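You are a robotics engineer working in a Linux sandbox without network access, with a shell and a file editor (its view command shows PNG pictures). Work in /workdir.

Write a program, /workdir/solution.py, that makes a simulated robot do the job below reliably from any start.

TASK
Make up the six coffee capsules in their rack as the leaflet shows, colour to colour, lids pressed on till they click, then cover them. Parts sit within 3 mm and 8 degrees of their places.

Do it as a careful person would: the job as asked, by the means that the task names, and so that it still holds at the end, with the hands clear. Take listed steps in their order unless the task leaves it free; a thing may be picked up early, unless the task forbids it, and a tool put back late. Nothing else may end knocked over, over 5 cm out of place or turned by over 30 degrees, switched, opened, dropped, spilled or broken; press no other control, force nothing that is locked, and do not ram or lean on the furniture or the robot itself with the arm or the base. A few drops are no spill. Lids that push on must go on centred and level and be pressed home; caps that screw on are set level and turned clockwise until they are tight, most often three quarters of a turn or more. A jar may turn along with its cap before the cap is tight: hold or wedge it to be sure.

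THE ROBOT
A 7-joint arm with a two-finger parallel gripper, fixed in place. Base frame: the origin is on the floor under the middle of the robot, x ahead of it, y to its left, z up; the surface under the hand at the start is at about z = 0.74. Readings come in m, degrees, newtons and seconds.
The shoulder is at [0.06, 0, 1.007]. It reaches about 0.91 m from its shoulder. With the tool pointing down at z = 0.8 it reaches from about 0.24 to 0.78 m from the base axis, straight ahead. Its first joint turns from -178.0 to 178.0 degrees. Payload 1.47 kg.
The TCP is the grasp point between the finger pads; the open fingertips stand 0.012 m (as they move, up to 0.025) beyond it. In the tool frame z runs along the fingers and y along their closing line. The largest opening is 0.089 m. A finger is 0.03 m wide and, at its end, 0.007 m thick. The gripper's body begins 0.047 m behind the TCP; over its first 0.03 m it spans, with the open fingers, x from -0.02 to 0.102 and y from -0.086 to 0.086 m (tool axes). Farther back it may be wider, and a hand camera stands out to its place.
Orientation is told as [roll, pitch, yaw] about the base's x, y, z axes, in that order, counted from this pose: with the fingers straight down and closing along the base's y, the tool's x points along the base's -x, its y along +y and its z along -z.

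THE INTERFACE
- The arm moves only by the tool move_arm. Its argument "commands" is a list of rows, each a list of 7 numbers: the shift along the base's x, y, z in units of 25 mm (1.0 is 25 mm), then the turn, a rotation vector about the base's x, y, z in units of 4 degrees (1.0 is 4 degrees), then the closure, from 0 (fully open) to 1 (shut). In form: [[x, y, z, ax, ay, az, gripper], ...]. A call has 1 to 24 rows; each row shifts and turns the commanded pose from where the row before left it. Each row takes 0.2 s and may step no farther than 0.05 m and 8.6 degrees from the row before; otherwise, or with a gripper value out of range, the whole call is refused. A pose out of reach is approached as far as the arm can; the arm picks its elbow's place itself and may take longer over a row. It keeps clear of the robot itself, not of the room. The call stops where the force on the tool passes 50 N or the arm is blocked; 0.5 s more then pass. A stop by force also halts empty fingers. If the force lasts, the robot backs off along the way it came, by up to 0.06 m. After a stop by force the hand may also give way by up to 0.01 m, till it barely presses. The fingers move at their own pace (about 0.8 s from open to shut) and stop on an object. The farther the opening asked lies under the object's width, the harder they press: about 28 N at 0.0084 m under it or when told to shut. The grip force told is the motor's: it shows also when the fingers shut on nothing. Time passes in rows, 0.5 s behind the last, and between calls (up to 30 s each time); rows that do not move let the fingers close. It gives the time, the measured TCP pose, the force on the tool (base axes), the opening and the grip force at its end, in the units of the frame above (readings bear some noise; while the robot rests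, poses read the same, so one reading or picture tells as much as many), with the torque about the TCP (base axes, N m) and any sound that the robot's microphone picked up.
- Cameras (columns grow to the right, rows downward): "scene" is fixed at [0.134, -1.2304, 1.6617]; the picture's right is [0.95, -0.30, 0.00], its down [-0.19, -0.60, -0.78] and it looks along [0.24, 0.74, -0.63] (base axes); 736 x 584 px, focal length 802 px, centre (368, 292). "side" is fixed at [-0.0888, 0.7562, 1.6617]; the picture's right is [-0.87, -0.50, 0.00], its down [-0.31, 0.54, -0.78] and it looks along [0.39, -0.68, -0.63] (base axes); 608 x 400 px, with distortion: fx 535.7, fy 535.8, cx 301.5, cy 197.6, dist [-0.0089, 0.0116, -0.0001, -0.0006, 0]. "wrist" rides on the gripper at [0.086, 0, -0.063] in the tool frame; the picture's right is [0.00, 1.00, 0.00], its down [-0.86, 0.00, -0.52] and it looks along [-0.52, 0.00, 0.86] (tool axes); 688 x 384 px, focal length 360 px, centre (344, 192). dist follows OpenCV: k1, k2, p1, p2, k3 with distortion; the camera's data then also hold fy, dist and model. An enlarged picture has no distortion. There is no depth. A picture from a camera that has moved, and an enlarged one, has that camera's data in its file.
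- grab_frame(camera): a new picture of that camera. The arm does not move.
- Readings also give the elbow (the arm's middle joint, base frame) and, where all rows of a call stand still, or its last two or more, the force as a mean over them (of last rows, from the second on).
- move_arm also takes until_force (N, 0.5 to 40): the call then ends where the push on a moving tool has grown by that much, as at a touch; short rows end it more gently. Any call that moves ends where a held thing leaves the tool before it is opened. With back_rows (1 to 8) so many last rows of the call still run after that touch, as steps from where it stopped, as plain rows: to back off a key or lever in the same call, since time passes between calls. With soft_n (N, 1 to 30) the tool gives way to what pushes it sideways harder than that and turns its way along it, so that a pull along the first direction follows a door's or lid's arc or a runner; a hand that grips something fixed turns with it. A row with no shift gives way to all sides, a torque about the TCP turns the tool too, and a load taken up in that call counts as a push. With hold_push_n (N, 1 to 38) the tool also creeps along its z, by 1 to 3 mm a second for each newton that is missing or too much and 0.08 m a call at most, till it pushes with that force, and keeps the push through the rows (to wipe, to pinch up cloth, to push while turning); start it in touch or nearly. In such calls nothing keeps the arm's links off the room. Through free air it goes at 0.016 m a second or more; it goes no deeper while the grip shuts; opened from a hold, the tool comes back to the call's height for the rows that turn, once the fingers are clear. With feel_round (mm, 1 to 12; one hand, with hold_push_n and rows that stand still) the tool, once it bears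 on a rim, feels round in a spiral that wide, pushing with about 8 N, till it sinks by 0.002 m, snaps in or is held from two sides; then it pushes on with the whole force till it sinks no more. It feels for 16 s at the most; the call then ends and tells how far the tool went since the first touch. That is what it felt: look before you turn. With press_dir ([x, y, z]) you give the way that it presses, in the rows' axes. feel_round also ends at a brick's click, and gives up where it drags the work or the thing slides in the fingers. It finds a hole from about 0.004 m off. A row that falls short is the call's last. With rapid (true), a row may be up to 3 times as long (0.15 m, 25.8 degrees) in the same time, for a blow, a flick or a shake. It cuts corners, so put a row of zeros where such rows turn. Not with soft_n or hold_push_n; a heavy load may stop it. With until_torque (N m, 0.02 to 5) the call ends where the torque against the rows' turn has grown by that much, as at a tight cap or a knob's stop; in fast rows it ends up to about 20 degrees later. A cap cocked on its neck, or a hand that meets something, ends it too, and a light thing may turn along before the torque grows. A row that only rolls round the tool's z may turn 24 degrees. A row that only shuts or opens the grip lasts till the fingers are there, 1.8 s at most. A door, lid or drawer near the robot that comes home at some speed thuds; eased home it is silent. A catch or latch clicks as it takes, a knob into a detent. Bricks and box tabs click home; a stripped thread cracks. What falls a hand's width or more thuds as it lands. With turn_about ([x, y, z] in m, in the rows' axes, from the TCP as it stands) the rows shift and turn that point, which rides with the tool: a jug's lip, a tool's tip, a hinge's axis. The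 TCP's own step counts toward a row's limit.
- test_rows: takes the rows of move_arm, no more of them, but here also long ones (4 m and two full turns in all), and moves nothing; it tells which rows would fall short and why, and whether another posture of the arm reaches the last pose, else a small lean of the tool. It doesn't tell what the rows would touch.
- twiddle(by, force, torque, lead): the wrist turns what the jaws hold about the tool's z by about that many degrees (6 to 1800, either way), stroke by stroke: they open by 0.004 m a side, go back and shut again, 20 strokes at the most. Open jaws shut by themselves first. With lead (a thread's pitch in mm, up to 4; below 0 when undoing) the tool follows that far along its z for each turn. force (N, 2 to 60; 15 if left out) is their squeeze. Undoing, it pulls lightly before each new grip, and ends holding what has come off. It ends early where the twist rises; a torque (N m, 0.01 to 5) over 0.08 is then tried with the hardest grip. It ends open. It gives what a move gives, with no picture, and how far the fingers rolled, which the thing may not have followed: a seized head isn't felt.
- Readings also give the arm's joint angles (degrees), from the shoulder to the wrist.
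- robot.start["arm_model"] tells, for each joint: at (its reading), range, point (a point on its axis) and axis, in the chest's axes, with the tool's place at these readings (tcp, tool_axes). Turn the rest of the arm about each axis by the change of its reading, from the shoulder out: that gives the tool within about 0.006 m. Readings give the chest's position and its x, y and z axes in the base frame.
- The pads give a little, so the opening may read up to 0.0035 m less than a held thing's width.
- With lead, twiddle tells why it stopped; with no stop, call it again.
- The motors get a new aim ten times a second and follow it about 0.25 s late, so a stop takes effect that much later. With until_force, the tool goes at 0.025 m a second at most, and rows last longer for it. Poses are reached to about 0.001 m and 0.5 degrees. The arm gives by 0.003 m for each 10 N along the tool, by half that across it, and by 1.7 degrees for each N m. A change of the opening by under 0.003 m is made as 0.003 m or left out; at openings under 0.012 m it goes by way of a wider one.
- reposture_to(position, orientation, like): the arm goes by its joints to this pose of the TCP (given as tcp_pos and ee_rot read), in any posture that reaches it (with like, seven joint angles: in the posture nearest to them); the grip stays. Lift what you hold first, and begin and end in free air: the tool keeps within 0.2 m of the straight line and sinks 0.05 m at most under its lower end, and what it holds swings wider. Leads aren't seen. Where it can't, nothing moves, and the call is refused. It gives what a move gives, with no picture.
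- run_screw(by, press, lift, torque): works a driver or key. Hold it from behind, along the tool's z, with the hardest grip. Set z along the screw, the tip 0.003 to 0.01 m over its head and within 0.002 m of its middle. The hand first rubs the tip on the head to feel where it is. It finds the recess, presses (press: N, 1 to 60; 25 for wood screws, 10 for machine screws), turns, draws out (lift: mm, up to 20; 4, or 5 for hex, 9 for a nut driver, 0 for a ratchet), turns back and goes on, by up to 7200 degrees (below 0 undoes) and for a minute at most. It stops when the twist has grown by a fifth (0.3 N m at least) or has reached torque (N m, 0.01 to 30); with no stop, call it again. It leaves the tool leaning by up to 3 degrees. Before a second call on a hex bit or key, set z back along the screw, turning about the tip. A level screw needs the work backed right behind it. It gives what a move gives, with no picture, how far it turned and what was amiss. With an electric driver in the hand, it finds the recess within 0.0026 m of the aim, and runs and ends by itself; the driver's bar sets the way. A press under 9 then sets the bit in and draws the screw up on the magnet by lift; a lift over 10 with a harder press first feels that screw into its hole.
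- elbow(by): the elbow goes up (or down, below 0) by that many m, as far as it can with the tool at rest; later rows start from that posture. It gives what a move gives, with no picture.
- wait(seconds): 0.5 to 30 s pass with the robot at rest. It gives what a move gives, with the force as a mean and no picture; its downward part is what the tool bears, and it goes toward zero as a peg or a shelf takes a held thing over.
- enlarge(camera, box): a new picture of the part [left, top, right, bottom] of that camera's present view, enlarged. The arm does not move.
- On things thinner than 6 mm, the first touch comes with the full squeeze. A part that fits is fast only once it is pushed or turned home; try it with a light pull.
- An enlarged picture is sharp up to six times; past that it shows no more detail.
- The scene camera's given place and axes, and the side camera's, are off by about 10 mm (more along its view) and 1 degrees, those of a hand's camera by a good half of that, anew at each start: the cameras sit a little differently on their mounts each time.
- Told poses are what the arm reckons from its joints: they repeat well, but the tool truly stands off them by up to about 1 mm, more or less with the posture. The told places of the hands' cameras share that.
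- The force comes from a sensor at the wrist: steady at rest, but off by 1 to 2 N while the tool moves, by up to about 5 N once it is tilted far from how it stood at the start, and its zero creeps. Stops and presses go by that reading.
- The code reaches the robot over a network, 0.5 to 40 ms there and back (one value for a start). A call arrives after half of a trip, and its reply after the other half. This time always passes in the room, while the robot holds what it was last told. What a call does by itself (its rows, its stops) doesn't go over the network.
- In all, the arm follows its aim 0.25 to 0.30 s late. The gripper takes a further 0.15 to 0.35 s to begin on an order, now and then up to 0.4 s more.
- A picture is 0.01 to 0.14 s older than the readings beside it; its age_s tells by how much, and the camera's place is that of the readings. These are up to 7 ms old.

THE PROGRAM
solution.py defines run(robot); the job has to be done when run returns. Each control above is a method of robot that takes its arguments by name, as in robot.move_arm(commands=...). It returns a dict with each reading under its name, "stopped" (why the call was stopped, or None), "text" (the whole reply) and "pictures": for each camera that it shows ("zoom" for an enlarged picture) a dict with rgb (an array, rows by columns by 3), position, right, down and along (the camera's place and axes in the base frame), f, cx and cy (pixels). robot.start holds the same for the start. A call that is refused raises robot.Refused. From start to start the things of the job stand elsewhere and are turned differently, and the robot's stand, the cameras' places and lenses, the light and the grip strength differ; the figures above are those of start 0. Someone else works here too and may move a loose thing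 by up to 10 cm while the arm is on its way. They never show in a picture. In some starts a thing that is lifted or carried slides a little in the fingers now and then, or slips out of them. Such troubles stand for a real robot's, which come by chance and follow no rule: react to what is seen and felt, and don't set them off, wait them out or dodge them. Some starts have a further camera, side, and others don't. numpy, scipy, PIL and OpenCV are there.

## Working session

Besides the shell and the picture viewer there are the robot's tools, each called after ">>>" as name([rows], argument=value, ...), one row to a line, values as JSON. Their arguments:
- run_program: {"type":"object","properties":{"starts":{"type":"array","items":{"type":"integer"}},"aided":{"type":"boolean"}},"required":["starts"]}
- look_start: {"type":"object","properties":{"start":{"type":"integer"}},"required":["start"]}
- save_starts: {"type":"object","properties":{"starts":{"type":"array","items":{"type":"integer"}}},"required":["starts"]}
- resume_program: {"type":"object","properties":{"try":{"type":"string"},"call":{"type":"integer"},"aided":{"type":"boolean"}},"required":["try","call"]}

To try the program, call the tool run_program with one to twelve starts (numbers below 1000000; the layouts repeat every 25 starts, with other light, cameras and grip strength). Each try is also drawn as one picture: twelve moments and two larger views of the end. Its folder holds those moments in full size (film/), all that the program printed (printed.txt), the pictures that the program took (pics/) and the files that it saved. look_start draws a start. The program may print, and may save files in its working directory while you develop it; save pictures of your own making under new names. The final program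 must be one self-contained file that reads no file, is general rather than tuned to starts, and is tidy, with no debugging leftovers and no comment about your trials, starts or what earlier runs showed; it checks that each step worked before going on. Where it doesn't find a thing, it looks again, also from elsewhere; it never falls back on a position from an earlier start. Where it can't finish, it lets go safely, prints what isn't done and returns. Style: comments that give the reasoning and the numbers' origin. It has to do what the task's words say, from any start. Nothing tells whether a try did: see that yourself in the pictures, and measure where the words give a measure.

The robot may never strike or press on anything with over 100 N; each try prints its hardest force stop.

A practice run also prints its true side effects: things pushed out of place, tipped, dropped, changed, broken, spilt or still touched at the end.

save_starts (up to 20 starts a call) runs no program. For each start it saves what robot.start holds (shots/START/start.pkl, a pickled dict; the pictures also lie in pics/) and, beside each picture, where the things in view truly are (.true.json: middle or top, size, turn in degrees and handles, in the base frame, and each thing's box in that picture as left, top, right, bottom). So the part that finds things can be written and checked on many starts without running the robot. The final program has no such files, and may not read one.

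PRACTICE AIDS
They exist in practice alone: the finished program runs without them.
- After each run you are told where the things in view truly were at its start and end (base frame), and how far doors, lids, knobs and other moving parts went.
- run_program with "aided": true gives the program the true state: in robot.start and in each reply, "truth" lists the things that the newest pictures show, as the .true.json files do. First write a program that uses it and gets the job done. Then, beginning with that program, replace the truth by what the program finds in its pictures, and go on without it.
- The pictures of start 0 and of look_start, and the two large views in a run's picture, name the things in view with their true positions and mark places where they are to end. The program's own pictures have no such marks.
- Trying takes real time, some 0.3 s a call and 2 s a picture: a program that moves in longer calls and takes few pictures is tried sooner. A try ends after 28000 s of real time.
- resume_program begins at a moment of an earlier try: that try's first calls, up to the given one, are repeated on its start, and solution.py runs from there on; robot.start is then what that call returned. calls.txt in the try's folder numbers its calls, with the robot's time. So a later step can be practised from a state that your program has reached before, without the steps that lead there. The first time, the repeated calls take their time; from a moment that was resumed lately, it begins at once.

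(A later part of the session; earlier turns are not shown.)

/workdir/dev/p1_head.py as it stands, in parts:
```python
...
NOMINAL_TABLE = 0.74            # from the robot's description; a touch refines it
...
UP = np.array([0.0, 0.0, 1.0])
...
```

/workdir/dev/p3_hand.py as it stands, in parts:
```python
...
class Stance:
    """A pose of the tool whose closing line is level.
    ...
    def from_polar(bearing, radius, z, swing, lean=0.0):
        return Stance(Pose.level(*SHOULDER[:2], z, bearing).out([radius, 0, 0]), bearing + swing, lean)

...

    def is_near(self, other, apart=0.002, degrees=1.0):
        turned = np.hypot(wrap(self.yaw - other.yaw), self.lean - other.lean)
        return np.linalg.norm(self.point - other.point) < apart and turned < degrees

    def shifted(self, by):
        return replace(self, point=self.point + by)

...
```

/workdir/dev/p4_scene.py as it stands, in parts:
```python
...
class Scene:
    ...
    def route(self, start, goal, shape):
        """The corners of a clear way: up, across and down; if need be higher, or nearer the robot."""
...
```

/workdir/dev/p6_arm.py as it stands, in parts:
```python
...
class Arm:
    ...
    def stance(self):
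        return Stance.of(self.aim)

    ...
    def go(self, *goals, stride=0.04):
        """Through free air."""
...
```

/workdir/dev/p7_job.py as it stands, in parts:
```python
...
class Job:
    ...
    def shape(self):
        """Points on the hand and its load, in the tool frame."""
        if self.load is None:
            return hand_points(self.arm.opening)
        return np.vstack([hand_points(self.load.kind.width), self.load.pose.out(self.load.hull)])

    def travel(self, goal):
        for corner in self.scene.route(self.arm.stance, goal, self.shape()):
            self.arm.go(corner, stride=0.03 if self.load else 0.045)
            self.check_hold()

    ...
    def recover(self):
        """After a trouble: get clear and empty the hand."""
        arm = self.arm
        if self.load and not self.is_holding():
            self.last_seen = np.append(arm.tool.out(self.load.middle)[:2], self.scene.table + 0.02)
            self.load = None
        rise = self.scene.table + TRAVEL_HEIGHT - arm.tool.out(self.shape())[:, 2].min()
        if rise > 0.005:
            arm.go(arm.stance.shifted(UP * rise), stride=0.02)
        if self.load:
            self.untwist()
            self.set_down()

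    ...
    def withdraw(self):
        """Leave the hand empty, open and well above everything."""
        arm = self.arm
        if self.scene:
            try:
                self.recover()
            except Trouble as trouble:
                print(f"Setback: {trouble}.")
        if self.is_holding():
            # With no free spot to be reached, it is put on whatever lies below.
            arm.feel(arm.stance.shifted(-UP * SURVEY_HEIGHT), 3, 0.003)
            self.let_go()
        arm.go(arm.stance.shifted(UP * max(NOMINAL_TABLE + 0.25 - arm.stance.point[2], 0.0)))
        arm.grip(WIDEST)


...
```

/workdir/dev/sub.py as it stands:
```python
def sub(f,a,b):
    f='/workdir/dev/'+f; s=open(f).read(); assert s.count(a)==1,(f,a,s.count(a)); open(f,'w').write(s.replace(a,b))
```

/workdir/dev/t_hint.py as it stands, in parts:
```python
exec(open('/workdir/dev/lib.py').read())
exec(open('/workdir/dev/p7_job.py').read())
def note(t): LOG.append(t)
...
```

View /workdir/runs/028_start56/film.png

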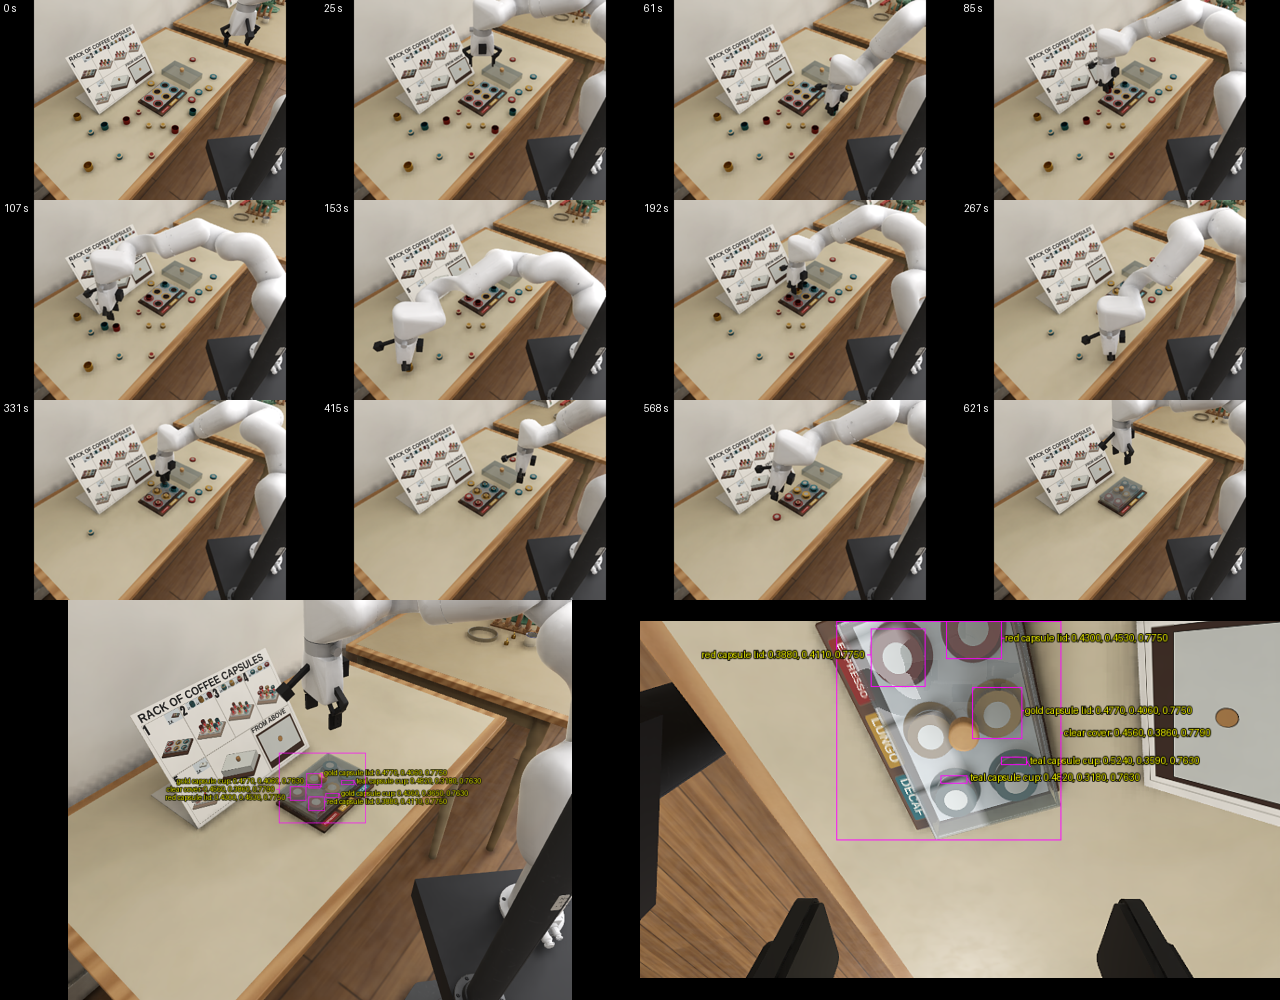

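>>> run_program(starts=[51,52,53,55,58,61,75,79,81,82,85,86], aided=true)

```text
start 51: the program ran to its end; ended at 543 s after 433 calls; force stops 0; side effects: none; picture: runs/029_start51/film.png
truly, at the start (base frame, m): red capsule cup middle [0.36, 0.279, 0.753], turned 36.0 degrees; red coffee pad middle [0.462, 0.367, 0.749], turned 4.0 degrees; red capsule cup middle [0.565, 0.23, 0.753], turned 74.0 degrees; red coffee pad middle [0.274, -0.027, 0.749], turned 11.0 degrees; gold capsule cup middle [0.423, 0.155, 0.753], turned 134.0 degrees; gold coffee pad middle [0.326, 0.426, 0.749], turned 52.0 degrees; gold capsule cup middle [0.321, 0.196, 0.753], turned 31.0 degrees; gold coffee pad middle [0.527, 0.175, 0.749], turned -168.0 degrees; teal capsule cup middle [0.514, 0.369, 0.753], turned -106.0 degrees; teal coffee pad middle [0.294, 0.077, 0.749], turned 153.0 degrees; teal capsule cup middle [0.249, 0.22, 0.753], turned 59.0 degrees; teal coffee pad middle [0.565, -0.036, 0.749], turned 67.0 degrees; clear cover middle [0.537, -0.283, 0.769], turned 179.0 degrees; red capsule lid middle [0.394, -0.451, 0.745], turned 83.0 degrees; red capsule lid middle [0.305, -0.113, 0.745], turned -89.0 degrees; gold capsule lid middle [0.375, -0.311, 0.745], turned 89.0 degrees
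truly, at the end (base frame, m): red capsule cup middle [0.475, 0.016, 0.763], turned -7.0 degrees; red coffee pad middle [0.416, 0.016, 0.763], turned -31.0 degrees; red capsule cup middle [0.416, 0.017, 0.763], turned 51.0 degrees; red coffee pad middle [0.476, 0.017, 0.763], turned 19.0 degrees; gold capsule cup middle [0.416, -0.05, 0.763], turned 103.0 degrees; gold coffee pad middle [0.417, -0.051, 0.763], turned -18.0 degrees; gold capsule cup middle [0.475, -0.05, 0.763], turned -12.0 degrees; gold coffee pad middle [0.476, -0.05, 0.763], turned 161.0 degrees; teal capsule cup middle [0.415, -0.116, 0.763], turned -163.0 degrees; teal coffee pad middle [0.475, -0.116, 0.763], turned 119.0 degrees; teal capsule cup middle [0.475, -0.116, 0.763], turned 12.0 degrees; teal coffee pad middle [0.415, -0.116, 0.763], turned 55.0 degrees; clear cover middle [0.445, -0.05, 0.779], turned -90.0 degrees; red capsule lid middle [0.416, 0.017, 0.775], turned 139.0 degrees; red capsule lid middle [0.475, 0.016, 0.775], turned -62.0 degrees; gold capsule lid middle [0.475, -0.05, 0.775], turned 127.0 degrees
Setback: the fingers missed the teal cup.
Done: six cups, pads and clicked lids are in the rack, under the cover.

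start 52: the program ran to its end; ended at 568 s after 452 calls; force stops 0; side effects: none; picture: runs/029_start52/film.png
truly, at the start (base frame, m): red capsule cup middle [0.319, -0.065, 0.753], turned -180.0 degrees; red coffee pad middle [0.303, 0.218, 0.749], turned 61.0 degrees; red capsule cup middle [0.506, 0.156, 0.753], turned 82.0 degrees; red coffee pad middle [0.672, 0.203, 0.749], turned 9.0 degrees; gold capsule cup middle [0.453, 0.038, 0.753], turned 166.0 degrees; gold coffee pad middle [0.474, -0.357, 0.749], turned -16.0 degrees; gold capsule cup middle [0.487, 0.22, 0.753], turned 5.0 degrees; gold coffee pad middle [0.582, 0.151, 0.749], turned 97.0 degrees; teal capsule cup middle [0.553, 0.058, 0.753], turned -69.0 degrees; teal coffee pad middle [0.376, 0.0, 0.749], turned -125.0 degrees; teal capsule cup middle [0.509, -0.011, 0.753], turned 98.0 degrees; teal coffee pad middle [0.37, -0.179, 0.749], turned -139.0 degrees; clear cover middle [0.7, -0.475, 0.769], turned 76.0 degrees; red capsule lid middle [0.354, -0.545, 0.745], turned 161.0 degrees; red capsule lid middle [0.349, -0.398, 0.745], turned -133.0 degrees; gold capsule lid middle [0.399, -0.634, 0.745], turned 93.0 degrees
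truly, at the end (base frame, m): red capsule cup middle [0.524, -0.133, 0.763], turned -167.0 degrees; red coffee pad middle [0.523, -0.133, 0.763], turned -8.0 degrees; red capsule cup middle [0.465, -0.133, 0.763], turned 49.0 degrees; gold capsule cup middle [0.526, -0.2, 0.763], turned 139.0 degrees; gold coffee pad middle [0.466, -0.201, 0.763], turned -1.0 degrees; gold capsule cup middle [0.465, -0.2, 0.763], turned -49.0 degrees; gold coffee pad middle [0.527, -0.201, 0.763], turned 57.0 degrees; teal capsule cup middle [0.465, -0.265, 0.763], turned -108.0 degrees; teal coffee pad middle [0.526, -0.267, 0.763], turned -152.0 degrees; teal capsule cup middle [0.526, -0.266, 0.763], turned 70.0 degrees; teal coffee pad middle [0.465, -0.264, 0.763], turned -156.0 degrees; clear cover middle [0.496, -0.198, 0.779], turned 90.0 degrees; red capsule lid middle [0.465, -0.133, 0.775], turned -155.0 degrees; red capsule lid middle [0.524, -0.133, 0.775], turned -95.0 degrees; gold capsule lid middle [0.465, -0.2, 0.775], turned 129.0 degrees; gold capsule lid middle [0.526, -0.2, 0.775], turned -151.0 degrees
Setback: the fingers missed the red cup.
Done: six cups, pads and clicked lids are in the rack, under the cover.

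start 53: the program ran to its end; ended at 582 s after 465 calls; force stops 0; side effects: none; picture: runs/029_start53/film.png
truly, at the start (base frame, m): red capsule cup middle [0.562, 0.318, 0.753], turned -134.0 degrees; red coffee pad middle [0.354, 0.283, 0.749], turned 160.0 degrees; red capsule cup middle [0.412, -0.03, 0.753], turned 23.0 degrees; red coffee pad middle [0.596, -0.147, 0.749], turned 32.0 degrees; gold capsule cup middle [0.357, 0.03, 0.753], turned -14.0 degrees; gold coffee pad middle [0.458, 0.314, 0.749], turned -147.0 degrees; gold capsule cup middle [0.475, 0.204, 0.753], turned -136.0 degrees; gold coffee pad middle [0.648, 0.236, 0.749], turned 112.0 degrees; teal capsule cup middle [0.655, 0.41, 0.753], turned 163.0 degrees; teal coffee pad middle [0.459, 0.401, 0.749], turned 147.0 degrees; teal capsule cup middle [0.407, 0.31, 0.753], turned -10.0 degrees; teal coffee pad middle [0.381, 0.138, 0.749], turned 152.0 degrees; clear cover middle [0.753, -0.283, 0.769], turned 125.0 degrees; red capsule lid middle [0.534, -0.17, 0.745], turned -144.0 degrees; red capsule lid middle [0.415, -0.105, 0.745], turned -81.0 degrees; gold capsule lid middle [0.437, -0.171, 0.745], turned -117.0 degrees
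truly, at the end (base frame, m): red capsule cup middle [0.515, 0.066, 0.763], turned -157.0 degrees; red coffee pad middle [0.575, 0.066, 0.763], turned 128.0 degrees; red capsule cup middle [0.575, 0.066, 0.763], turned 34.0 degrees; red coffee pad middle [0.514, 0.066, 0.763], turned 57.0 degrees; gold capsule cup middle [0.574, 0.001, 0.763], turned -16.0 degrees; gold coffee pad middle [0.574, 0.0, 0.763], turned 172.0 degrees; gold capsule cup middle [0.515, 0.0, 0.763], turned -163.0 degrees; gold coffee pad middle [0.514, 0.0, 0.763], turned 57.0 degrees; teal capsule cup middle [0.516, -0.066, 0.763], turned 125.0 degrees; teal coffee pad middle [0.516, -0.068, 0.763], turned 94.0 degrees; teal capsule cup middle [0.575, -0.066, 0.763], turned -66.0 degrees; teal coffee pad middle [0.575, -0.065, 0.763], turned 119.0 degrees; clear cover middle [0.545, 0.0, 0.779], turned 90.0 degrees; red capsule lid middle [0.515, 0.066, 0.775], turned -116.0 degrees; red capsule lid middle [0.575, 0.066, 0.775], turned -57.0 degrees; gold capsule lid middle [0.574, 0.001, 0.775], turned -95.0 degrees
Setback: the fingers missed the teal cup.
Done: six cups, pads and clicked lids are in the rack, under the cover.

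start 55: the program ran to its end; ended at 607 s after 484 calls; force stops 0; side effects: none; picture: runs/029_start55/film.png
truly, at the start (base frame, m): red capsule cup middle [0.461, 0.46, 0.753], turned -146.0 degrees; red coffee pad middle [0.19, 0.725, 0.749], turned -129.0 degrees; red capsule cup middle [0.154, 0.505, 0.753], turned -76.0 degrees; red coffee pad middle [0.149, 0.681, 0.749], turned -111.0 degrees; gold capsule cup middle [0.164, 0.418, 0.753], turned 92.0 degrees; gold coffee pad middle [0.024, 0.545, 0.749], turned -32.0 degrees; gold capsule cup middle [0.178, 0.62, 0.753], turned 101.0 degrees; gold coffee pad middle [0.203, 0.473, 0.749], turned -175.0 degrees; teal capsule cup middle [0.247, 0.409, 0.753], turned -24.0 degrees; teal coffee pad middle [0.08, 0.493, 0.749], turned 8.0 degrees; teal capsule cup middle [0.051, 0.6, 0.753], turned 137.0 degrees; teal coffee pad middle [0.258, 0.523, 0.749], turned 54.0 degrees; clear cover middle [0.74, 0.095, 0.769], turned -108.0 degrees; red capsule lid middle [0.586, 0.287, 0.745], turned -72.0 degrees; red capsule lid middle [0.321, 0.228, 0.745], turned 22.0 degrees; gold capsule lid middle [0.447, 0.147, 0.745], turned 20.0 degrees
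truly, at the end (base frame, m): red capsule cup middle [0.353, 0.376, 0.763], turned -143.0 degrees; red coffee pad middle [0.353, 0.377, 0.763], turned -163.0 degrees; red capsule cup middle [0.395, 0.418, 0.763], turned -104.0 degrees; red coffee pad middle [0.394, 0.418, 0.763], turned -140.0 degrees; gold capsule cup middle [0.441, 0.371, 0.763], turned 60.0 degrees; gold coffee pad middle [0.399, 0.328, 0.763], turned -79.0 degrees; gold capsule cup middle [0.399, 0.329, 0.763], turned 65.0 degrees; gold coffee pad middle [0.441, 0.371, 0.763], turned 156.0 degrees; teal capsule cup middle [0.445, 0.282, 0.763], turned -29.0 degrees; teal coffee pad middle [0.489, 0.325, 0.763], turned -40.0 degrees; teal capsule cup middle [0.489, 0.325, 0.763], turned 83.0 degrees; teal coffee pad middle [0.445, 0.282, 0.763], turned 25.0 degrees; clear cover middle [0.421, 0.35, 0.779], turned -44.0 degrees; red capsule lid middle [0.353, 0.376, 0.775], turned -49.0 degrees; red capsule lid middle [0.395, 0.418, 0.775], turned 32.0 degrees; gold capsule lid middle [0.441, 0.371, 0.775], turned 43.0 degrees
Setback: the fingers missed the teal cup.
Setback: the arm stopped on its way (stopped in row 6: the held thing left the tool; the commanded pose is now the measured one).
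Setback: the arm stopped on its way (stopped in row 4: the held thing left the tool; the commanded pose is now the measured one).
Done: six cups, pads and clicked lids are in the rack, under the cover.

start 58: the program ran to its end; ended at 593 s after 472 calls; force stops 0; side effects: none; picture: runs/029_start58/film.png
truly, at the start (base frame, m): red capsule cup middle [0.392, 0.51, 0.753], turned 54.0 degrees; red coffee pad middle [0.464, 0.573, 0.749], turned -30.0 degrees; red capsule cup middle [0.29, 0.472, 0.753], turned -126.0 degrees; red coffee pad middle [0.302, 0.66, 0.749], turned -57.0 degrees; gold capsule cup middle [0.338, 0.415, 0.753], turned -135.0 degrees; gold coffee pad middle [0.308, 0.372, 0.749], turned -40.0 degrees; gold capsule cup middle [0.31, 0.745, 0.753], turned 110.0 degrees; gold coffee pad middle [0.198, 0.465, 0.749], turned 96.0 degrees; teal capsule cup middle [0.209, 0.687, 0.753], turned 38.0 degrees; teal coffee pad middle [0.258, 0.397, 0.749], turned -51.0 degrees; teal capsule cup middle [0.237, 0.332, 0.753], turned 96.0 degrees; teal coffee pad middle [0.358, 0.614, 0.749], turned -2.0 degrees; clear cover middle [0.67, 0.226, 0.769], turned 52.0 degrees; red capsule lid middle [0.622, 0.017, 0.745], turned -123.0 degrees; red capsule lid middle [0.623, 0.409, 0.745], turned 123.0 degrees; gold capsule lid middle [0.566, 0.124, 0.745], turned 142.0 degrees
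truly, at the end (base frame, m): red capsule cup middle [0.424, 0.376, 0.763], turned 42.0 degrees; red coffee pad middle [0.466, 0.417, 0.763], turned -37.0 degrees; red capsule cup middle [0.466, 0.417, 0.763], turned -145.0 degrees; red coffee pad middle [0.424, 0.376, 0.763], turned -79.0 degrees; gold capsule cup middle [0.513, 0.372, 0.763], turned -154.0 degrees; gold coffee pad middle [0.513, 0.373, 0.763], turned -62.0 degrees; gold capsule cup middle [0.471, 0.33, 0.763], turned 83.0 degrees; gold coffee pad middle [0.471, 0.33, 0.763], turned 58.0 degrees; teal capsule cup middle [0.516, 0.282, 0.763], turned -10.0 degrees; teal coffee pad middle [0.559, 0.325, 0.763], turned -84.0 degrees; teal capsule cup middle [0.56, 0.325, 0.763], turned 67.0 degrees; teal coffee pad middle [0.515, 0.282, 0.763], turned -34.0 degrees; clear cover middle [0.492, 0.35, 0.779], turned 135.0 degrees; red capsule lid middle [0.466, 0.417, 0.775], turned -80.0 degrees; red capsule lid middle [0.424, 0.376, 0.775], turned 133.0 degrees; gold capsule lid middle [0.471, 0.33, 0.775], turned 147.0 degrees
Setback: the fingers missed the teal lid.
Done: six cups, pads and clicked lids are in the rack, under the cover.

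start 61: the program ran to its end; ended at 615 s after 483 calls; force stops 0; side effects: none; picture: runs/029_start61/film.png
truly, at the start (base frame, m): red capsule cup middle [0.47, 0.2, 0.753], turned -46.0 degrees; red coffee pad middle [0.547, 0.226, 0.749], turned -19.0 degrees; red capsule cup middle [0.401, 0.145, 0.753], turned -18.0 degrees; red coffee pad middle [0.371, 0.376, 0.749], turned 33.0 degrees; gold capsule cup middle [0.616, 0.396, 0.753], turned -73.0 degrees; gold coffee pad middle [0.372, -0.112, 0.749], turned 67.0 degrees; gold capsule cup middle [0.358, 0.015, 0.753], turned 146.0 degrees; gold coffee pad middle [0.671, 0.211, 0.749], turned -50.0 degrees; teal capsule cup middle [0.513, 0.509, 0.753], turned 53.0 degrees; teal coffee pad middle [0.607, 0.168, 0.749], turned -1.0 degrees; teal capsule cup middle [0.796, 0.27, 0.753], turned 169.0 degrees; teal coffee pad middle [0.541, 0.386, 0.749], turned -127.0 degrees; clear cover middle [0.638, -0.354, 0.769], turned 113.0 degrees; red capsule lid middle [0.472, -0.192, 0.745], turned -59.0 degrees; red capsule lid middle [0.397, -0.259, 0.745], turned 157.0 degrees; gold capsule lid middle [0.49, -0.3, 0.745], turned -7.0 degrees
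truly, at the end (base frame, m): red capsule cup middle [0.516, 0.067, 0.763], turned -74.0 degrees; red coffee pad middle [0.516, 0.066, 0.763], turned -37.0 degrees; red capsule cup middle [0.575, 0.067, 0.763], turned -36.0 degrees; red coffee pad middle [0.575, 0.067, 0.763], turned -9.0 degrees; gold capsule cup middle [0.516, 0.001, 0.763], turned -105.0 degrees; gold coffee pad middle [0.575, 0.0, 0.763], turned 82.0 degrees; gold capsule cup middle [0.575, 0.0, 0.763], turned 143.0 degrees; gold coffee pad middle [0.516, 0.001, 0.763], turned -67.0 degrees; teal capsule cup middle [0.575, -0.065, 0.763], turned -2.0 degrees; teal coffee pad middle [0.575, -0.065, 0.763], turned -22.0 degrees; teal capsule cup middle [0.516, -0.065, 0.763], turned 141.0 degrees; teal coffee pad middle [0.516, -0.065, 0.763], turned -174.0 degrees; clear cover middle [0.545, 0.001, 0.779], turned 90.0 degrees; red capsule lid middle [0.516, 0.067, 0.775], turned -26.0 degrees; red capsule lid middle [0.575, 0.067, 0.775], turned -159.0 degrees; gold capsule lid middle [0.575, 0.0, 0.775], turned 28.0 degrees
Setback: the fingers missed the red cup.
Done: six cups, pads and clicked lids are in the rack, under the cover.

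start 75: the program ran to its end; ended at 590 s after 466 calls; force stops 0; side effects: none; picture: runs/029_start75/film.png
truly, at the start (base frame, m): red capsule cup middle [0.425, 0.173, 0.753], turned 86.0 degrees; red coffee pad middle [0.322, 0.054, 0.749], turned 12.0 degrees; red capsule cup middle [0.569, -0.007, 0.753], turned 32.0 degrees; red coffee pad middle [0.628, 0.064, 0.749], turned -147.0 degrees; gold capsule cup middle [0.438, 0.031, 0.753], turned -86.0 degrees; gold coffee pad middle [0.227, -0.245, 0.749], turned 164.0 degrees; gold capsule cup middle [0.287, -0.09, 0.753], turned -67.0 degrees; gold coffee pad middle [0.356, 0.109, 0.749], turned -95.0 degrees; teal capsule cup middle [0.503, 0.159, 0.753], turned -46.0 degrees; teal coffee pad middle [0.397, 0.275, 0.749], turned -163.0 degrees; teal capsule cup middle [0.593, -0.192, 0.753], turned 50.0 degrees; teal coffee pad middle [0.377, -0.012, 0.749], turned -59.0 degrees; clear cover middle [0.536, -0.569, 0.769], turned 87.0 degrees; red capsule lid middle [0.431, -0.394, 0.745], turned 23.0 degrees; red capsule lid middle [0.306, -0.398, 0.745], turned 90.0 degrees; gold capsule lid middle [0.308, -0.487, 0.745], turned -178.0 degrees
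truly, at the end (base frame, m): red capsule cup middle [0.475, -0.134, 0.763], turned 51.0 degrees; red coffee pad middle [0.474, -0.133, 0.763], turned -18.0 degrees; red capsule cup middle [0.415, -0.134, 0.763], turned 13.0 degrees; red coffee pad middle [0.416, -0.134, 0.763], turned -172.0 degrees; gold capsule cup middle [0.475, -0.2, 0.763], turned -126.0 degrees; gold coffee pad middle [0.474, -0.2, 0.763], turned -168.0 degrees; gold capsule cup middle [0.415, -0.2, 0.763], turned -23.0 degrees; gold coffee pad middle [0.414, -0.199, 0.763], turned -144.0 degrees; teal capsule cup middle [0.476, -0.267, 0.763], turned -98.0 degrees; teal coffee pad middle [0.414, -0.266, 0.763], turned 138.0 degrees; teal capsule cup middle [0.415, -0.266, 0.763], turned 39.0 degrees; teal coffee pad middle [0.475, -0.266, 0.763], turned -88.0 degrees; clear cover middle [0.446, -0.201, 0.779], turned 90.0 degrees; red capsule lid middle [0.415, -0.134, 0.775], turned 49.0 degrees; red capsule lid middle [0.475, -0.134, 0.775], turned 130.0 degrees; gold capsule lid middle [0.475, -0.2, 0.775], turned -140.0 degrees
Setback: the arm stopped on its way (stopped in row 17: the held thing left the tool; the commanded pose is now the measured one).
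Setback: the arm stopped on its way (stopped in row 10: the held thing left the tool; the commanded pose is now the measured one).
Done: six cups, pads and clicked lids are in the rack, under the cover.

start 79: the program ran to its end; ended at 324 s after 245 calls; force stops 0; side effects: none; picture: runs/029_start79/film.png
truly, at the start (base frame, m): red capsule cup middle [0.138, 0.628, 0.753], turned 31.0 degrees; red coffee pad middle [0.495, 0.677, 0.749], turned -121.0 degrees; red capsule cup middle [0.435, 0.545, 0.753], turned 123.0 degrees; red coffee pad middle [0.356, 0.578, 0.749], turned -137.0 degrees; gold capsule cup middle [0.281, 0.426, 0.753], turned 115.0 degrees; gold coffee pad middle [0.255, 0.372, 0.749], turned -145.0 degrees; gold capsule cup middle [0.334, 0.696, 0.753], turned -113.0 degrees; gold coffee pad middle [0.541, 0.523, 0.749], turned -154.0 degrees; teal capsule cup middle [0.316, 0.326, 0.753], turned 95.0 degrees; teal coffee pad middle [0.202, 0.426, 0.749], turned -39.0 degrees; teal capsule cup middle [0.206, 0.61, 0.753], turned -53.0 degrees; teal coffee pad middle [0.247, 0.475, 0.749], turned 76.0 degrees; clear cover middle [0.812, 0.272, 0.769], turned -52.0 degrees; red capsule lid middle [0.64, 0.074, 0.745], turned -157.0 degrees; red capsule lid middle [0.484, 0.124, 0.745], turned -23.0 degrees; gold capsule lid middle [0.709, 0.141, 0.745], turned -87.0 degrees
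truly, at the end (base frame, m): red capsule cup middle [0.502, 0.453, 0.763], turned 0.0 degrees; red coffee pad middle [0.495, 0.677, 0.749], turned -121.0 degrees; red capsule cup middle [0.459, 0.411, 0.763], turned 114.0 degrees; red coffee pad middle [0.501, 0.453, 0.763], turned -153.0 degrees; gold capsule cup middle [0.548, 0.407, 0.763], turned 92.0 degrees; gold coffee pad middle [0.548, 0.406, 0.763], turned -168.0 degrees; gold capsule cup middle [0.506, 0.364, 0.763], turned -143.0 degrees; gold coffee pad middle [0.541, 0.523, 0.749], turned -154.0 degrees; teal capsule cup middle [0.595, 0.361, 0.763], turned 79.0 degrees; teal coffee pad middle [0.595, 0.36, 0.763], turned -76.0 degrees; teal capsule cup middle [0.552, 0.318, 0.763], turned -99.0 degrees; teal coffee pad middle [0.551, 0.317, 0.763], turned 45.0 degrees; clear cover middle [0.812, 0.272, 0.769], turned -52.0 degrees; red capsule lid middle [0.64, 0.074, 0.745], turned -157.0 degrees; red capsule lid middle [0.484, 0.124, 0.745], turned -23.0 degrees; gold capsule lid middle [0.709, 0.141, 0.745], turned -87.0 degrees
Setback: the fingers missed the red cup.
Setback: there is no clear way.
Setback: there is no clear way.
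Setback: there is no clear way.
Setback: there is no clear way.
Setback: there is no clear way.
Setback: there is no clear way.
Setback: there is no clear way.
Setback: there is no clear way.
Setback: there is no clear way.
Setback: there is no clear way.
The hand could not be withdrawn: the arm fell short.
Not done: gold pad, red pad, teal lid, gold lid, red lid, teal lid, gold lid, red lid, cover.

start 81: the program ran to its end; ended at 653 s after 517 calls; force stops 0; side effects: none; picture: runs/029_start81/film.png
truly, at the start (base frame, m): red capsule cup middle [0.224, 0.351, 0.753], turned -98.0 degrees; red coffee pad middle [0.352, 0.509, 0.749], turned 33.0 degrees; red capsule cup middle [0.302, 0.568, 0.753], turned -15.0 degrees; red coffee pad middle [0.106, 0.466, 0.749], turned -171.0 degrees; gold capsule cup middle [0.35, 0.8, 0.753], turned 33.0 degrees; gold coffee pad middle [0.263, 0.466, 0.749], turned -19.0 degrees; gold capsule cup middle [0.08, 0.716, 0.753], turned -103.0 degrees; gold coffee pad middle [0.256, 0.402, 0.749], turned -51.0 degrees; teal capsule cup middle [0.321, 0.249, 0.753], turned 10.0 degrees; teal coffee pad middle [0.115, 0.597, 0.749], turned 156.0 degrees; teal capsule cup middle [0.279, 0.667, 0.753], turned 74.0 degrees; teal coffee pad middle [0.252, 0.726, 0.749], turned 132.0 degrees; clear cover middle [0.616, 0.25, 0.769], turned -137.0 degrees; red capsule lid middle [0.412, 0.233, 0.745], turned 14.0 degrees; red capsule lid middle [0.773, 0.15, 0.745], turned -37.0 degrees; gold capsule lid middle [0.492, 0.121, 0.745], turned 125.0 degrees
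truly, at the end (base frame, m): red capsule cup middle [0.43, 0.453, 0.763], turned -114.0 degrees; red coffee pad middle [0.389, 0.41, 0.763], turned 24.0 degrees; red capsule cup middle [0.389, 0.41, 0.763], turned -29.0 degrees; red coffee pad middle [0.43, 0.453, 0.763], turned 149.0 degrees; gold capsule cup middle [0.434, 0.364, 0.763], turned -39.0 degrees; gold coffee pad middle [0.434, 0.364, 0.763], turned -39.0 degrees; gold capsule cup middle [0.478, 0.407, 0.763], turned -148.0 degrees; gold coffee pad middle [0.478, 0.408, 0.763], turned -71.0 degrees; teal capsule cup middle [0.524, 0.36, 0.763], turned 8.0 degrees; teal coffee pad middle [0.524, 0.36, 0.763], turned 107.0 degrees; teal capsule cup middle [0.481, 0.317, 0.763], turned 39.0 degrees; teal coffee pad middle [0.48, 0.318, 0.763], turned 94.0 degrees; clear cover middle [0.455, 0.386, 0.779], turned -45.0 degrees; red capsule lid middle [0.43, 0.453, 0.775], turned 32.0 degrees; red capsule lid middle [0.389, 0.41, 0.775], turned 3.0 degrees; gold capsule lid middle [0.478, 0.407, 0.775], turned 153.0 degrees
Setback: the arm stopped on its way (stopped in row 4: the held thing left the tool; the commanded pose is now the measured one).
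Done: six cups, pads and clicked lids are in the rack, under the cover.

start 82: the program ran to its end; ended at 578 s after 465 calls; force stops 0; side effects: none; picture: runs/029_start82/film.png
truly, at the start (base frame, m): red capsule cup middle [0.221, 0.372, 0.753], turned 68.0 degrees; red coffee pad middle [0.167, 0.328, 0.749], turned 162.0 degrees; red capsule cup middle [0.235, 0.567, 0.753], turned 77.0 degrees; red coffee pad middle [0.291, 0.537, 0.749], turned 41.0 degrees; gold capsule cup middle [0.37, 0.193, 0.753], turned 9.0 degrees; gold coffee pad middle [0.366, 0.483, 0.749], turned -46.0 degrees; gold capsule cup middle [0.415, 0.673, 0.753], turned 66.0 degrees; gold coffee pad middle [0.475, 0.44, 0.749], turned -33.0 degrees; teal capsule cup middle [0.427, 0.496, 0.753], turned -172.0 degrees; teal coffee pad middle [0.161, 0.472, 0.749], turned -36.0 degrees; teal capsule cup middle [0.099, 0.66, 0.753], turned -78.0 degrees; teal coffee pad middle [0.2, 0.431, 0.749], turned -63.0 degrees; clear cover middle [0.8, 0.187, 0.769], turned 116.0 degrees; red capsule lid middle [0.568, 0.031, 0.745], turned -100.0 degrees; red capsule lid middle [0.273, 0.235, 0.745], turned 176.0 degrees; gold capsule lid middle [0.487, 0.047, 0.745], turned 158.0 degrees
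truly, at the end (base frame, m): red capsule cup middle [0.431, 0.381, 0.763], turned 55.0 degrees; red coffee pad middle [0.43, 0.383, 0.763], turned 135.0 degrees; red capsule cup middle [0.388, 0.34, 0.763], turned 51.0 degrees; red coffee pad middle [0.388, 0.34, 0.763], turned 18.0 degrees; gold capsule cup middle [0.477, 0.336, 0.763], turned 33.0 degrees; gold coffee pad middle [0.476, 0.336, 0.763], turned -62.0 degrees; gold capsule cup middle [0.436, 0.294, 0.763], turned 38.0 degrees; gold coffee pad middle [0.436, 0.295, 0.763], turned -47.0 degrees; teal capsule cup middle [0.524, 0.29, 0.763], turned 166.0 degrees; teal coffee pad middle [0.481, 0.248, 0.763], turned -85.0 degrees; teal capsule cup middle [0.482, 0.248, 0.763], turned -134.0 degrees; teal coffee pad middle [0.525, 0.289, 0.763], turned -112.0 degrees; clear cover middle [0.456, 0.315, 0.779], turned 135.0 degrees; red capsule lid middle [0.388, 0.34, 0.775], turned -57.0 degrees; red capsule lid middle [0.431, 0.381, 0.775], turned 174.0 degrees; gold capsule lid middle [0.477, 0.336, 0.775], turned -170.0 degrees
Setback: the fingers missed the gold cup.
Setback: the gold pad does not seem to sit in its place.
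Done: six cups, pads and clicked lids are in the rack, under the cover.

start 85: the program ran to its end; ended at 673 s after 504 calls; force stops 0; side effects: none; picture: runs/029_start85/film.png
truly, at the start (base frame, m): red capsule cup middle [0.571, 0.373, 0.753], turned 31.0 degrees; red coffee pad middle [0.298, 0.279, 0.749], turned -64.0 degrees; red capsule cup middle [0.241, 0.418, 0.753], turned 151.0 degrees; red coffee pad middle [0.062, 0.449, 0.749], turned 91.0 degrees; gold capsule cup middle [0.354, 0.353, 0.753], turned 7.0 degrees; gold coffee pad middle [0.129, 0.389, 0.749], turned -69.0 degrees; gold capsule cup middle [0.263, 0.531, 0.753], turned 102.0 degrees; gold coffee pad middle [0.514, 0.467, 0.749], turned -151.0 degrees; teal capsule cup middle [0.376, 0.521, 0.753], turned -85.0 degrees; teal coffee pad middle [0.163, 0.47, 0.749], turned 162.0 degrees; teal capsule cup middle [0.28, 0.373, 0.753], turned 151.0 degrees; teal coffee pad middle [0.403, 0.589, 0.749], turned 76.0 degrees; clear cover middle [0.81, 0.171, 0.769], turned -59.0 degrees; red capsule lid middle [0.644, 0.29, 0.745], turned -108.0 degrees; red capsule lid middle [0.634, 0.093, 0.745], turned 93.0 degrees; gold capsule lid middle [0.418, 0.082, 0.745], turned -120.0 degrees
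truly, at the end (base frame, m): red capsule cup middle [0.423, 0.305, 0.763], turned 35.0 degrees; red coffee pad middle [0.465, 0.348, 0.763], turned -73.0 degrees; red capsule cup middle [0.466, 0.348, 0.763], turned 124.0 degrees; red coffee pad middle [0.422, 0.305, 0.763], turned 40.0 degrees; gold capsule cup middle [0.512, 0.3, 0.763], turned -11.0 degrees; gold coffee pad middle [0.513, 0.3, 0.763], turned -113.0 degrees; gold capsule cup middle [0.47, 0.258, 0.763], turned 64.0 degrees; gold coffee pad middle [0.469, 0.257, 0.763], turned -138.0 degrees; teal capsule cup middle [0.517, 0.212, 0.763], turned -119.0 degrees; teal coffee pad middle [0.558, 0.254, 0.763], turned 107.0 degrees; teal capsule cup middle [0.559, 0.254, 0.763], turned 97.0 degrees; teal coffee pad middle [0.517, 0.212, 0.763], turned 36.0 degrees; clear cover middle [0.492, 0.279, 0.779], turned -45.0 degrees; red capsule lid middle [0.423, 0.305, 0.775], turned 100.0 degrees; red capsule lid middle [0.466, 0.348, 0.775], turned 124.0 degrees; gold capsule lid middle [0.47, 0.258, 0.775], turned -101.0 degrees
Setback: the arm stopped on its way (stopped in row 11: the held thing left the tool; the commanded pose is now the measured one).
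Done: six cups, pads and clicked lids are in the rack, under the cover.

start 86: the program ran to its end; ended at 561 s after 443 calls; force stops 0; side effects: none; picture: runs/029_start86/film.png
truly, at the start (base frame, m): red capsule cup middle [0.47, 0.2, 0.753], turned -46.0 degrees; red coffee pad middle [0.547, 0.226, 0.749], turned -19.0 degrees; red capsule cup middle [0.401, 0.145, 0.753], turned -18.0 degrees; red coffee pad middle [0.371, 0.376, 0.749], turned 33.0 degrees; gold capsule cup middle [0.616, 0.396, 0.753], turned -73.0 degrees; gold coffee pad middle [0.372, -0.112, 0.749], turned 67.0 degrees; gold capsule cup middle [0.358, 0.015, 0.753], turned 146.0 degrees; gold coffee pad middle [0.671, 0.211, 0.749], turned -50.0 degrees; teal capsule cup middle [0.513, 0.509, 0.753], turned 53.0 degrees; teal coffee pad middle [0.607, 0.168, 0.749], turned -1.0 degrees; teal capsule cup middle [0.796, 0.27, 0.753], turned 169.0 degrees; teal coffee pad middle [0.541, 0.386, 0.749], turned -127.0 degrees; clear cover middle [0.638, -0.354, 0.769], turned 113.0 degrees; red capsule lid middle [0.472, -0.192, 0.745], turned -59.0 degrees; red capsule lid middle [0.397, -0.259, 0.745], turned 157.0 degrees; gold capsule lid middle [0.49, -0.3, 0.745], turned -7.0 degrees
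truly, at the end (base frame, m): red capsule cup middle [0.515, 0.066, 0.763], turned -65.0 degrees; red coffee pad middle [0.515, 0.066, 0.763], turned -36.0 degrees; red capsule cup middle [0.574, 0.066, 0.763], turned -37.0 degrees; red coffee pad middle [0.575, 0.066, 0.763], turned -10.0 degrees; gold capsule cup middle [0.514, 0.0, 0.763], turned -106.0 degrees; gold coffee pad middle [0.574, -0.001, 0.763], turned 86.0 degrees; gold capsule cup middle [0.574, -0.001, 0.763], turned 142.0 degrees; gold coffee pad middle [0.515, -0.001, 0.763], turned -69.0 degrees; teal capsule cup middle [0.576, -0.066, 0.763], turned -5.0 degrees; teal coffee pad middle [0.575, -0.066, 0.763], turned -23.0 degrees; teal capsule cup middle [0.516, -0.066, 0.763], turned 141.0 degrees; teal coffee pad middle [0.515, -0.066, 0.763], turned -178.0 degrees; clear cover middle [0.546, -0.001, 0.779], turned 90.0 degrees; red capsule lid middle [0.515, 0.066, 0.775], turned -26.0 degrees; red capsule lid middle [0.574, 0.066, 0.775], turned -159.0 degrees; gold capsule lid middle [0.574, -0.001, 0.775], turned 28.0 degrees
Done: six cups, pads and clicked lids are in the rack, under the cover.
```

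```bash
cd /workdir/runs; tail -26 029_start79/dev.txt | cut -c1-150 | head -18; tail -12 029_start79/calls_dev.txt | cut -c1-230; grep -B6 -A14 "does not seem" 029_start82/dev.txt | cut -c1-150; cat ../dev/ik.py | head -40
```

```text
[244]    stance [47.396, 0.711, 0.77, 180.0, 12.0] cost 12.4 room 0.026
[244] TROUBLE there is no clear way (tool in rack [102.  87.  96.])
[244] == take gold pad True
[244]    stance [47.396, 0.711, 0.77, 180.0, 12.0] cost 12.4 room 0.026
[244] TROUBLE there is no clear way (tool in rack [102.  87.  96.])
[244]    stance [39.518, 0.633, 0.982, 180.0, 0.0] cost 0.2 room 0.180
[244] TROUBLE there is no clear way (tool in rack [102.  87.  96.])
[244] == take gold pad True
[244]    stance [47.396, 0.711, 0.77, 177.5, 12.0] cost 12.4 room 0.027
[244] TROUBLE there is no clear way (tool in rack [102.  87.  96.])
[244] == take gold pad True
[244]    stance [47.397, 0.711, 0.77, 147.499, 12.0] cost 13.0 room 0.013
[244] TROUBLE there is no clear way (tool in rack [102.  87.  96.])
[244]    stance [39.518, 0.575, 0.981, 180.0, 15.0] cost 1.6 room 0.177
[244] TROUBLE there is no clear way (tool in rack [102.  87.  96.])
[244] == take gold pad True
[244]    stance [47.397, 0.711, 0.77, 147.499, 12.0] cost 13.3 room 0.013
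[244] TROUBLE there is no clear way (tool in rack [102.  87.  96.])
[230] t 306.0 rows 8 {'until_force': 4} p [0.3562, 0.5775, 0.7751] rot [-0.1, 0.0, -117.0] F [0.2, -0.5, 0.2] T [0.07, 0.04, 0.01] gap 0.0367 0.1 q [52.2, 48.9, 14.9, 78.6, -13.7, 54.2, 7.2] []
[231] t 307.2 rows 1 {} p [0.3563, 0.5776, 0.7753] rot [-0.1, 0.0, -117.0] F [0.2, -0.3, 0.3] T [0.04, 0.03, 0.01] gap 0.0248 18.2 q [52.2, 48.9, 14.9, 78.6, -13.7, 54.2, 7.2] []
[233] t 308.8 rows 4 {} p [0.3562, 0.5777, 0.8434] rot [-0.1, 0.0, -117.0] F [0.3, -0.7, -0.1] T [0.1, 0.05, 0.01] gap 0.0248 18.5 q [51.8, 43.4, 16.0, 76.4, -12.3, 61.9, 6.4] []
[234] t 311.0 rows 8 {} p [0.5004, 0.4535, 0.8426] rot [-0.1, 0.1, -134.1] F [0.1, -0.2, -0.2] T [0.02, 0.05, 0.02] gap 0.0248 18.5 q [37.6, 39.1, 11.1, 83.1, -8.1, 58.5, 4.5] []
[236] t 312.8 rows 6 {'until_force': 4} p [0.5013, 0.4532, 0.8152] rot [0.0, 0.1, -134.6] F [0.2, -0.4, -0.1] T [0.07, 0.05, 0.02] gap 0.0248 18.3 q [37.8, 41.3, 10.6, 84.0, -8.5, 55.4, 5.2] []
[237] t 315.2 rows 9 {'until_force': 4} p [0.5018, 0.4536, 0.8027] rot [0.0, 0.1, -134.6] F [0.3, -0.4, -0.1] T [0.06, 0.04, 0.02] gap 0.0248 18.0 q [37.8, 42.5, 10.5, 84.2, -8.8, 54.0, 5.3] []
[238] t 316.4 rows 1 {} p [0.5018, 0.4536, 0.8027] rot [0.0, 0.1, -134.5] F [0.3, -0.5, 0.0] T [0.08, 0.05, 0.02] gap 0.0335 0.0 q [37.8, 42.5, 10.5, 84.2, -8.8, 54.0, 5.3] []
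[239] t 317.5 rows 3 {} p [0.5015, 0.4529, 0.8327] rot [0.0, 0.1, -134.6] F [0.0, -0.3, 0.0] T [0.05, 0.02, 0.02] gap 0.034 0.2 q [37.6, 39.8, 10.9, 83.5, -8.3, 57.3, 5.0] []
[240] t 318.5 rows 2 {} p [0.5013, 0.4524, 0.8817] rot [0.0, 0.0, -134.6] F [0.1, -0.3, -0.6] T [0.04, 0.04, 0.01] gap 0.034 0.0 q [37.4, 36.6, 11.4, 80.5, -7.6, 63.6, 4.6] []
[242] t 320.0 rows 1 {} p [0.4882, 0.4654, 0.8823] rot [0.0, 0.1, -132.5] F [0.2, -0.3, 0.1] T [0.05, 0.05, 0.02] gap 0.0367 0.0 q [38.6, 36.6, 12.1, 80.4, -8.0, 63.7, 4.4] []
[243] t 321.7 rows 2 {} p [0.5373, 0.5193, 0.8573] rot [0.0, 0.1, -132.5] F [0.0, -0.5, 0.0] T [0.07, 0.02, 0.0] gap 0.0367 0.0 q [43.0, 59.1, 10.6, 45.5, -9.4, 75.8, 3.2] []
[245] t 324.2 rows 4 {} p [0.5368, 0.5179, 0.9231] rot [0.0, 0.0, -132.5] F [0.4, -0.3, 0.1] T [0.05, 0.07, 0.02] gap 0.0367 0.1 q [45.4, 65.3, 9.4, 23.2, -8.5, 91.8, 1.6] ['out of reach, approached as far as the arm can: row 3 (r
[225] track 12 room 0.032
[227]    truth insert: off [-0.1 -0.1  0.1] tilt 0
[227] load 0.81 shift [ 0.   0.  -0.6] yaw 0.0
[227] rack 0.78 [ 0.5 -0.   0. ] 0.06
[229] touch gold pad short 0.5 of 9.0
[233] placed gold pad 0.08
[233] TROUBLE the gold pad does not seem to sit in its place (tool in rack [ 31.  -0. 123.])
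[233] == search gold pad
[233]    stance [38.717, 0.544, 0.947, 180.0, 0.0] cost 0.0 room 0.145
[236] hints 0.56 [28.  2. -2.], 0.11 [30. -0.  1.], -1.01 [-30.   0.   1.]
[236]    stance [40.72, 0.531, 0.87, 98.216, 0.0] cost 1.6 room 0.068
[239]    stance [38.936, 0.517, 0.87, 180.0, 0.0] cost 0.0 room 0.068
[241]    stance [37.151, 0.531, 0.87, 261.784, 0.0] cost 1.6 room 0.068
[243] stray gold pad 0.46 at [30.  2. -1.] tilt 0 mouth 1.12 truth (array([0.6, 0.4, 2.5]), 0)
[243] == take red pad True
[243]    stance [66.705, 0.585, 0.776, 180.0, 0.0] cost 0.0 room 0.115
[246] saw red pad (0.9, array([0.2913, 0.537 , 0.749 ])) mouth -0.07
[246]    stance [66.703, 0.585, 0.776, 180.0, 0.0] cost 0.0 room 0.115
[250]    truth pick: off [ 1.5 -1.   1. ] tilt 0
[250] load 0.96 shift [0.7 0.  0. ] yaw 0.0
[251]    stance [45.951, 0.471, 0.844, 179.998, 0.1] cost 0.0 room 0.042
exec(open('/workdir/dev/lib.py').read())
S=pickle.load(open(sorted(glob.glob('/workdir/shots/*/start.pkl'))[0],'rb')); M=S['arm_model']
AT=np.array(M['at']); RG=np.array(M['range']); PT=np.array(M['point']); AX=np.array(M['axis']); CH=np.array(S['chest position'])
def fk(q):
    P=Pose(np.zeros(3),np.eye(3)); pts=[]
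    for k in range(7):
        pts.append(P.out(PT[k])+CH)
        R=cv2.Rodrigues(AX[k]*np.radians(q[k]-AT[k]))[0]; P=P@Pose(PT[k]-R@PT[k],R)
    T=P@Pose(np.array(M['tcp']),np.array(M['tool_axes']).T)
    return Pose(T.origin+CH,T.axes),np.array(pts)
def ik(pose,q0,q3=0):
    def f(q):
        T,_=fk(q); return np.r_[(T.origin-pose.origin)*100,Rotation.from_matrix(T.axes@pose.axes.T).as_rotvec()*10,(q[2]-q3)*0.01]
    r=least_squares(f,q0); return r.x,r.cost
if __name__=='__main__':
    print(RG.tolist()); T,p=fk(S['joint angles']); print(T.origin,S['tcp_pos'],T.axes.round(2))
    for radius in (0.42,0.5,0.6):
      for swing in (180,150,120,90,60):
        q=np.array([0,20,0,110,0,50,180-swing],float); out=[]
        for lean in list(range(0,71,5)):
            st=Stance.from_polar(0,radius,0.77,swing,lean); q,c=ik(st.pose,q)
        qb,_=ik(st.backed(0.08).shifted(UP*0.05).pose,q)
        print(radius,swing,q.round(),round(c,3),'backed',qb.round(),'z',(fk(q)[1][3:,2]-0.74).round(2))
```

```bash
cd /workdir/dev; python3 - <<'EOF'
from sub import sub
sub('p3_hand.py', '''    def is_near(self, other''', '''    def within_reach(self):
        """The nearest reachable stance at the same bearing and height."""
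        bearing, radius, z, swing, lean = self.polar
        moved = (Stance.from_polar(bearing, radius + change, z, np.clip(swing, 31, 329), lean)
                 for change in sorted(np.arange(-60, 61) * 0.005, key=abs))
        return next((stance for stance in moved if stance.reachable), self)

    def is_near(self, other''')
sub('p7_job.py', '''        for corner in self.scene.route(self.arm.stance, goal, self.shape()):
''', '''        # Sent to the very end of its reach, the arm may have come to rest just beyond it.
        for corner in self.scene.route(self.arm.stance.within_reach(), goal, self.shape()):
''')
sub('p7_job.py', '''            arm.go(arm.stance.shifted(UP * rise), stride=0.02)
''', '''            arm.go(arm.stance.shifted(UP * rise).within_reach(), stride=0.02)
''')
sub('p7_job.py', '''        arm.go(arm.stance.shifted(UP * max(NOMINAL_TABLE + 0.25 - arm.stance.point[2], 0.0)))
''', '''        arm.go(arm.stance.shifted(UP * max(NOMINAL_TABLE + 0.25 - arm.stance.point[2], 0.0)).within_reach())
''')
EOF
cd ../runs; for c in red gold teal; do for k in cup pad lid; do echo -n "$c $k: "; cat 02[89]*/dev.txt | grep "placed $c $k" | awk '{print $NF}' | sort -n | awk '{a[NR]=$1} END{print NR, a[1],a[2],a[3],a[4], "med", a[int(NR/2)], "max", a[NR]}'; done; done; grep -h "^\[[0-9]*\] saw" 02[89]*/dev.txt | awk '{print $3,$4,$5}' | tr -d '(,' | sort -k3 -n | head -8; grep -h " rack 0\| load 0" 02[89]*/dev.txt | awk '{print $2,$3}' | sort | awk '{if(c[$1]++<5)print}' | tr '\n' ';'; grep -h " cal \|survey" 02[89]*/dev.txt | sed 's/np.float64//' | cut -c1-48 | awk '{printf "%s %s %s %s %s | ", $2,$3,substr($4,1,6),$5,$6} NR%4==0{print ""}'
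```

```text
red cup: 36 0.76 0.76 0.77 0.79 med 0.81 max 0.86
red pad: 35 0.17 0.40 0.40 0.41 med 0.56 max 0.77
red lid: 34 0.69 0.70 0.70 0.70 med 0.81 max 0.91
gold cup: 36 0.71 0.72 0.73 0.73 med 0.77 max 0.82
gold pad: 35 0.08 0.15 0.23 0.23 med 0.36 max 0.58
gold lid: 34 0.51 0.52 0.55 0.56 med 0.75 max 0.87
teal cup: 36 0.74 0.75 0.75 0.77 med 0.81 max 0.86
teal pad: 36 0.41 0.43 0.43 0.50 med 0.68 max 0.88
teal lid: 34 0.69 0.70 0.70 0.72 med 0.80 max 0.89
cover 1.0 array[
cover 1.0 array[
cover 1.0 array[
cover 1.0 array[
cover 1.0 array[
cover 1.0 array[
cover 1.0 array[
cover 1.0 array[
load 0.12;load 0.17;load 0.18;load 0.19;load 0.19;rack 0.48;rack 0.54;rack 0.55;rack 0.57;rack 0.57;cal (8, (0.463 top 0.7621 | survey leaflet 0.80 19 gold | cal (8, (0.197 top 0.7611 | survey leaflet 0.71 19 red | 
cal (8, (0.356 top 0.7614 | survey leaflet 0.72 19 teal | cal (8, (0.192 top 0.7607 | survey leaflet 0.75 19 red | 
cal (8, (0.142 top 0.7616 | survey leaflet 0.75 19 gold | cal (8, (0.172 top 0.7614 | survey leaflet 0.75 19 teal | 
cal (8, (0.198 top 0.7605 | survey leaflet 0.76 19 teal | cal (8, (0.226 top 0.7619 | survey leaflet 0.78 19 teal | 
cal (8, (0.221 top 0.7611 | survey leaflet 0.77 19 red | cal (8, (0.155 top 0.7616 | survey leaflet 0.78 19 cover | 
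cal (8, (0.298 top 0.7610 | survey leaflet 0.74 17 red | cal (8, (0.384 top 0.7614 | survey leaflet 0.76 19 gold | 
cal (8, (0.244 top 0.7614 | survey leaflet 0.80 19 red | cal (8, (0.174 top 0.7617 | survey leaflet 0.71 19 red | 
cal (8, (0.173 top 0.7613 | survey leaflet 0.72 19 gold | cal (8, (0.214 top 0.7617 | survey leaflet 0.75 19 gold | 
cal (8, (0.158 top 0.7613 | survey leaflet 0.75 19 gold | cal (8, (0.370 top 0.7616 | survey leaflet 0.74 18 gold | 
```

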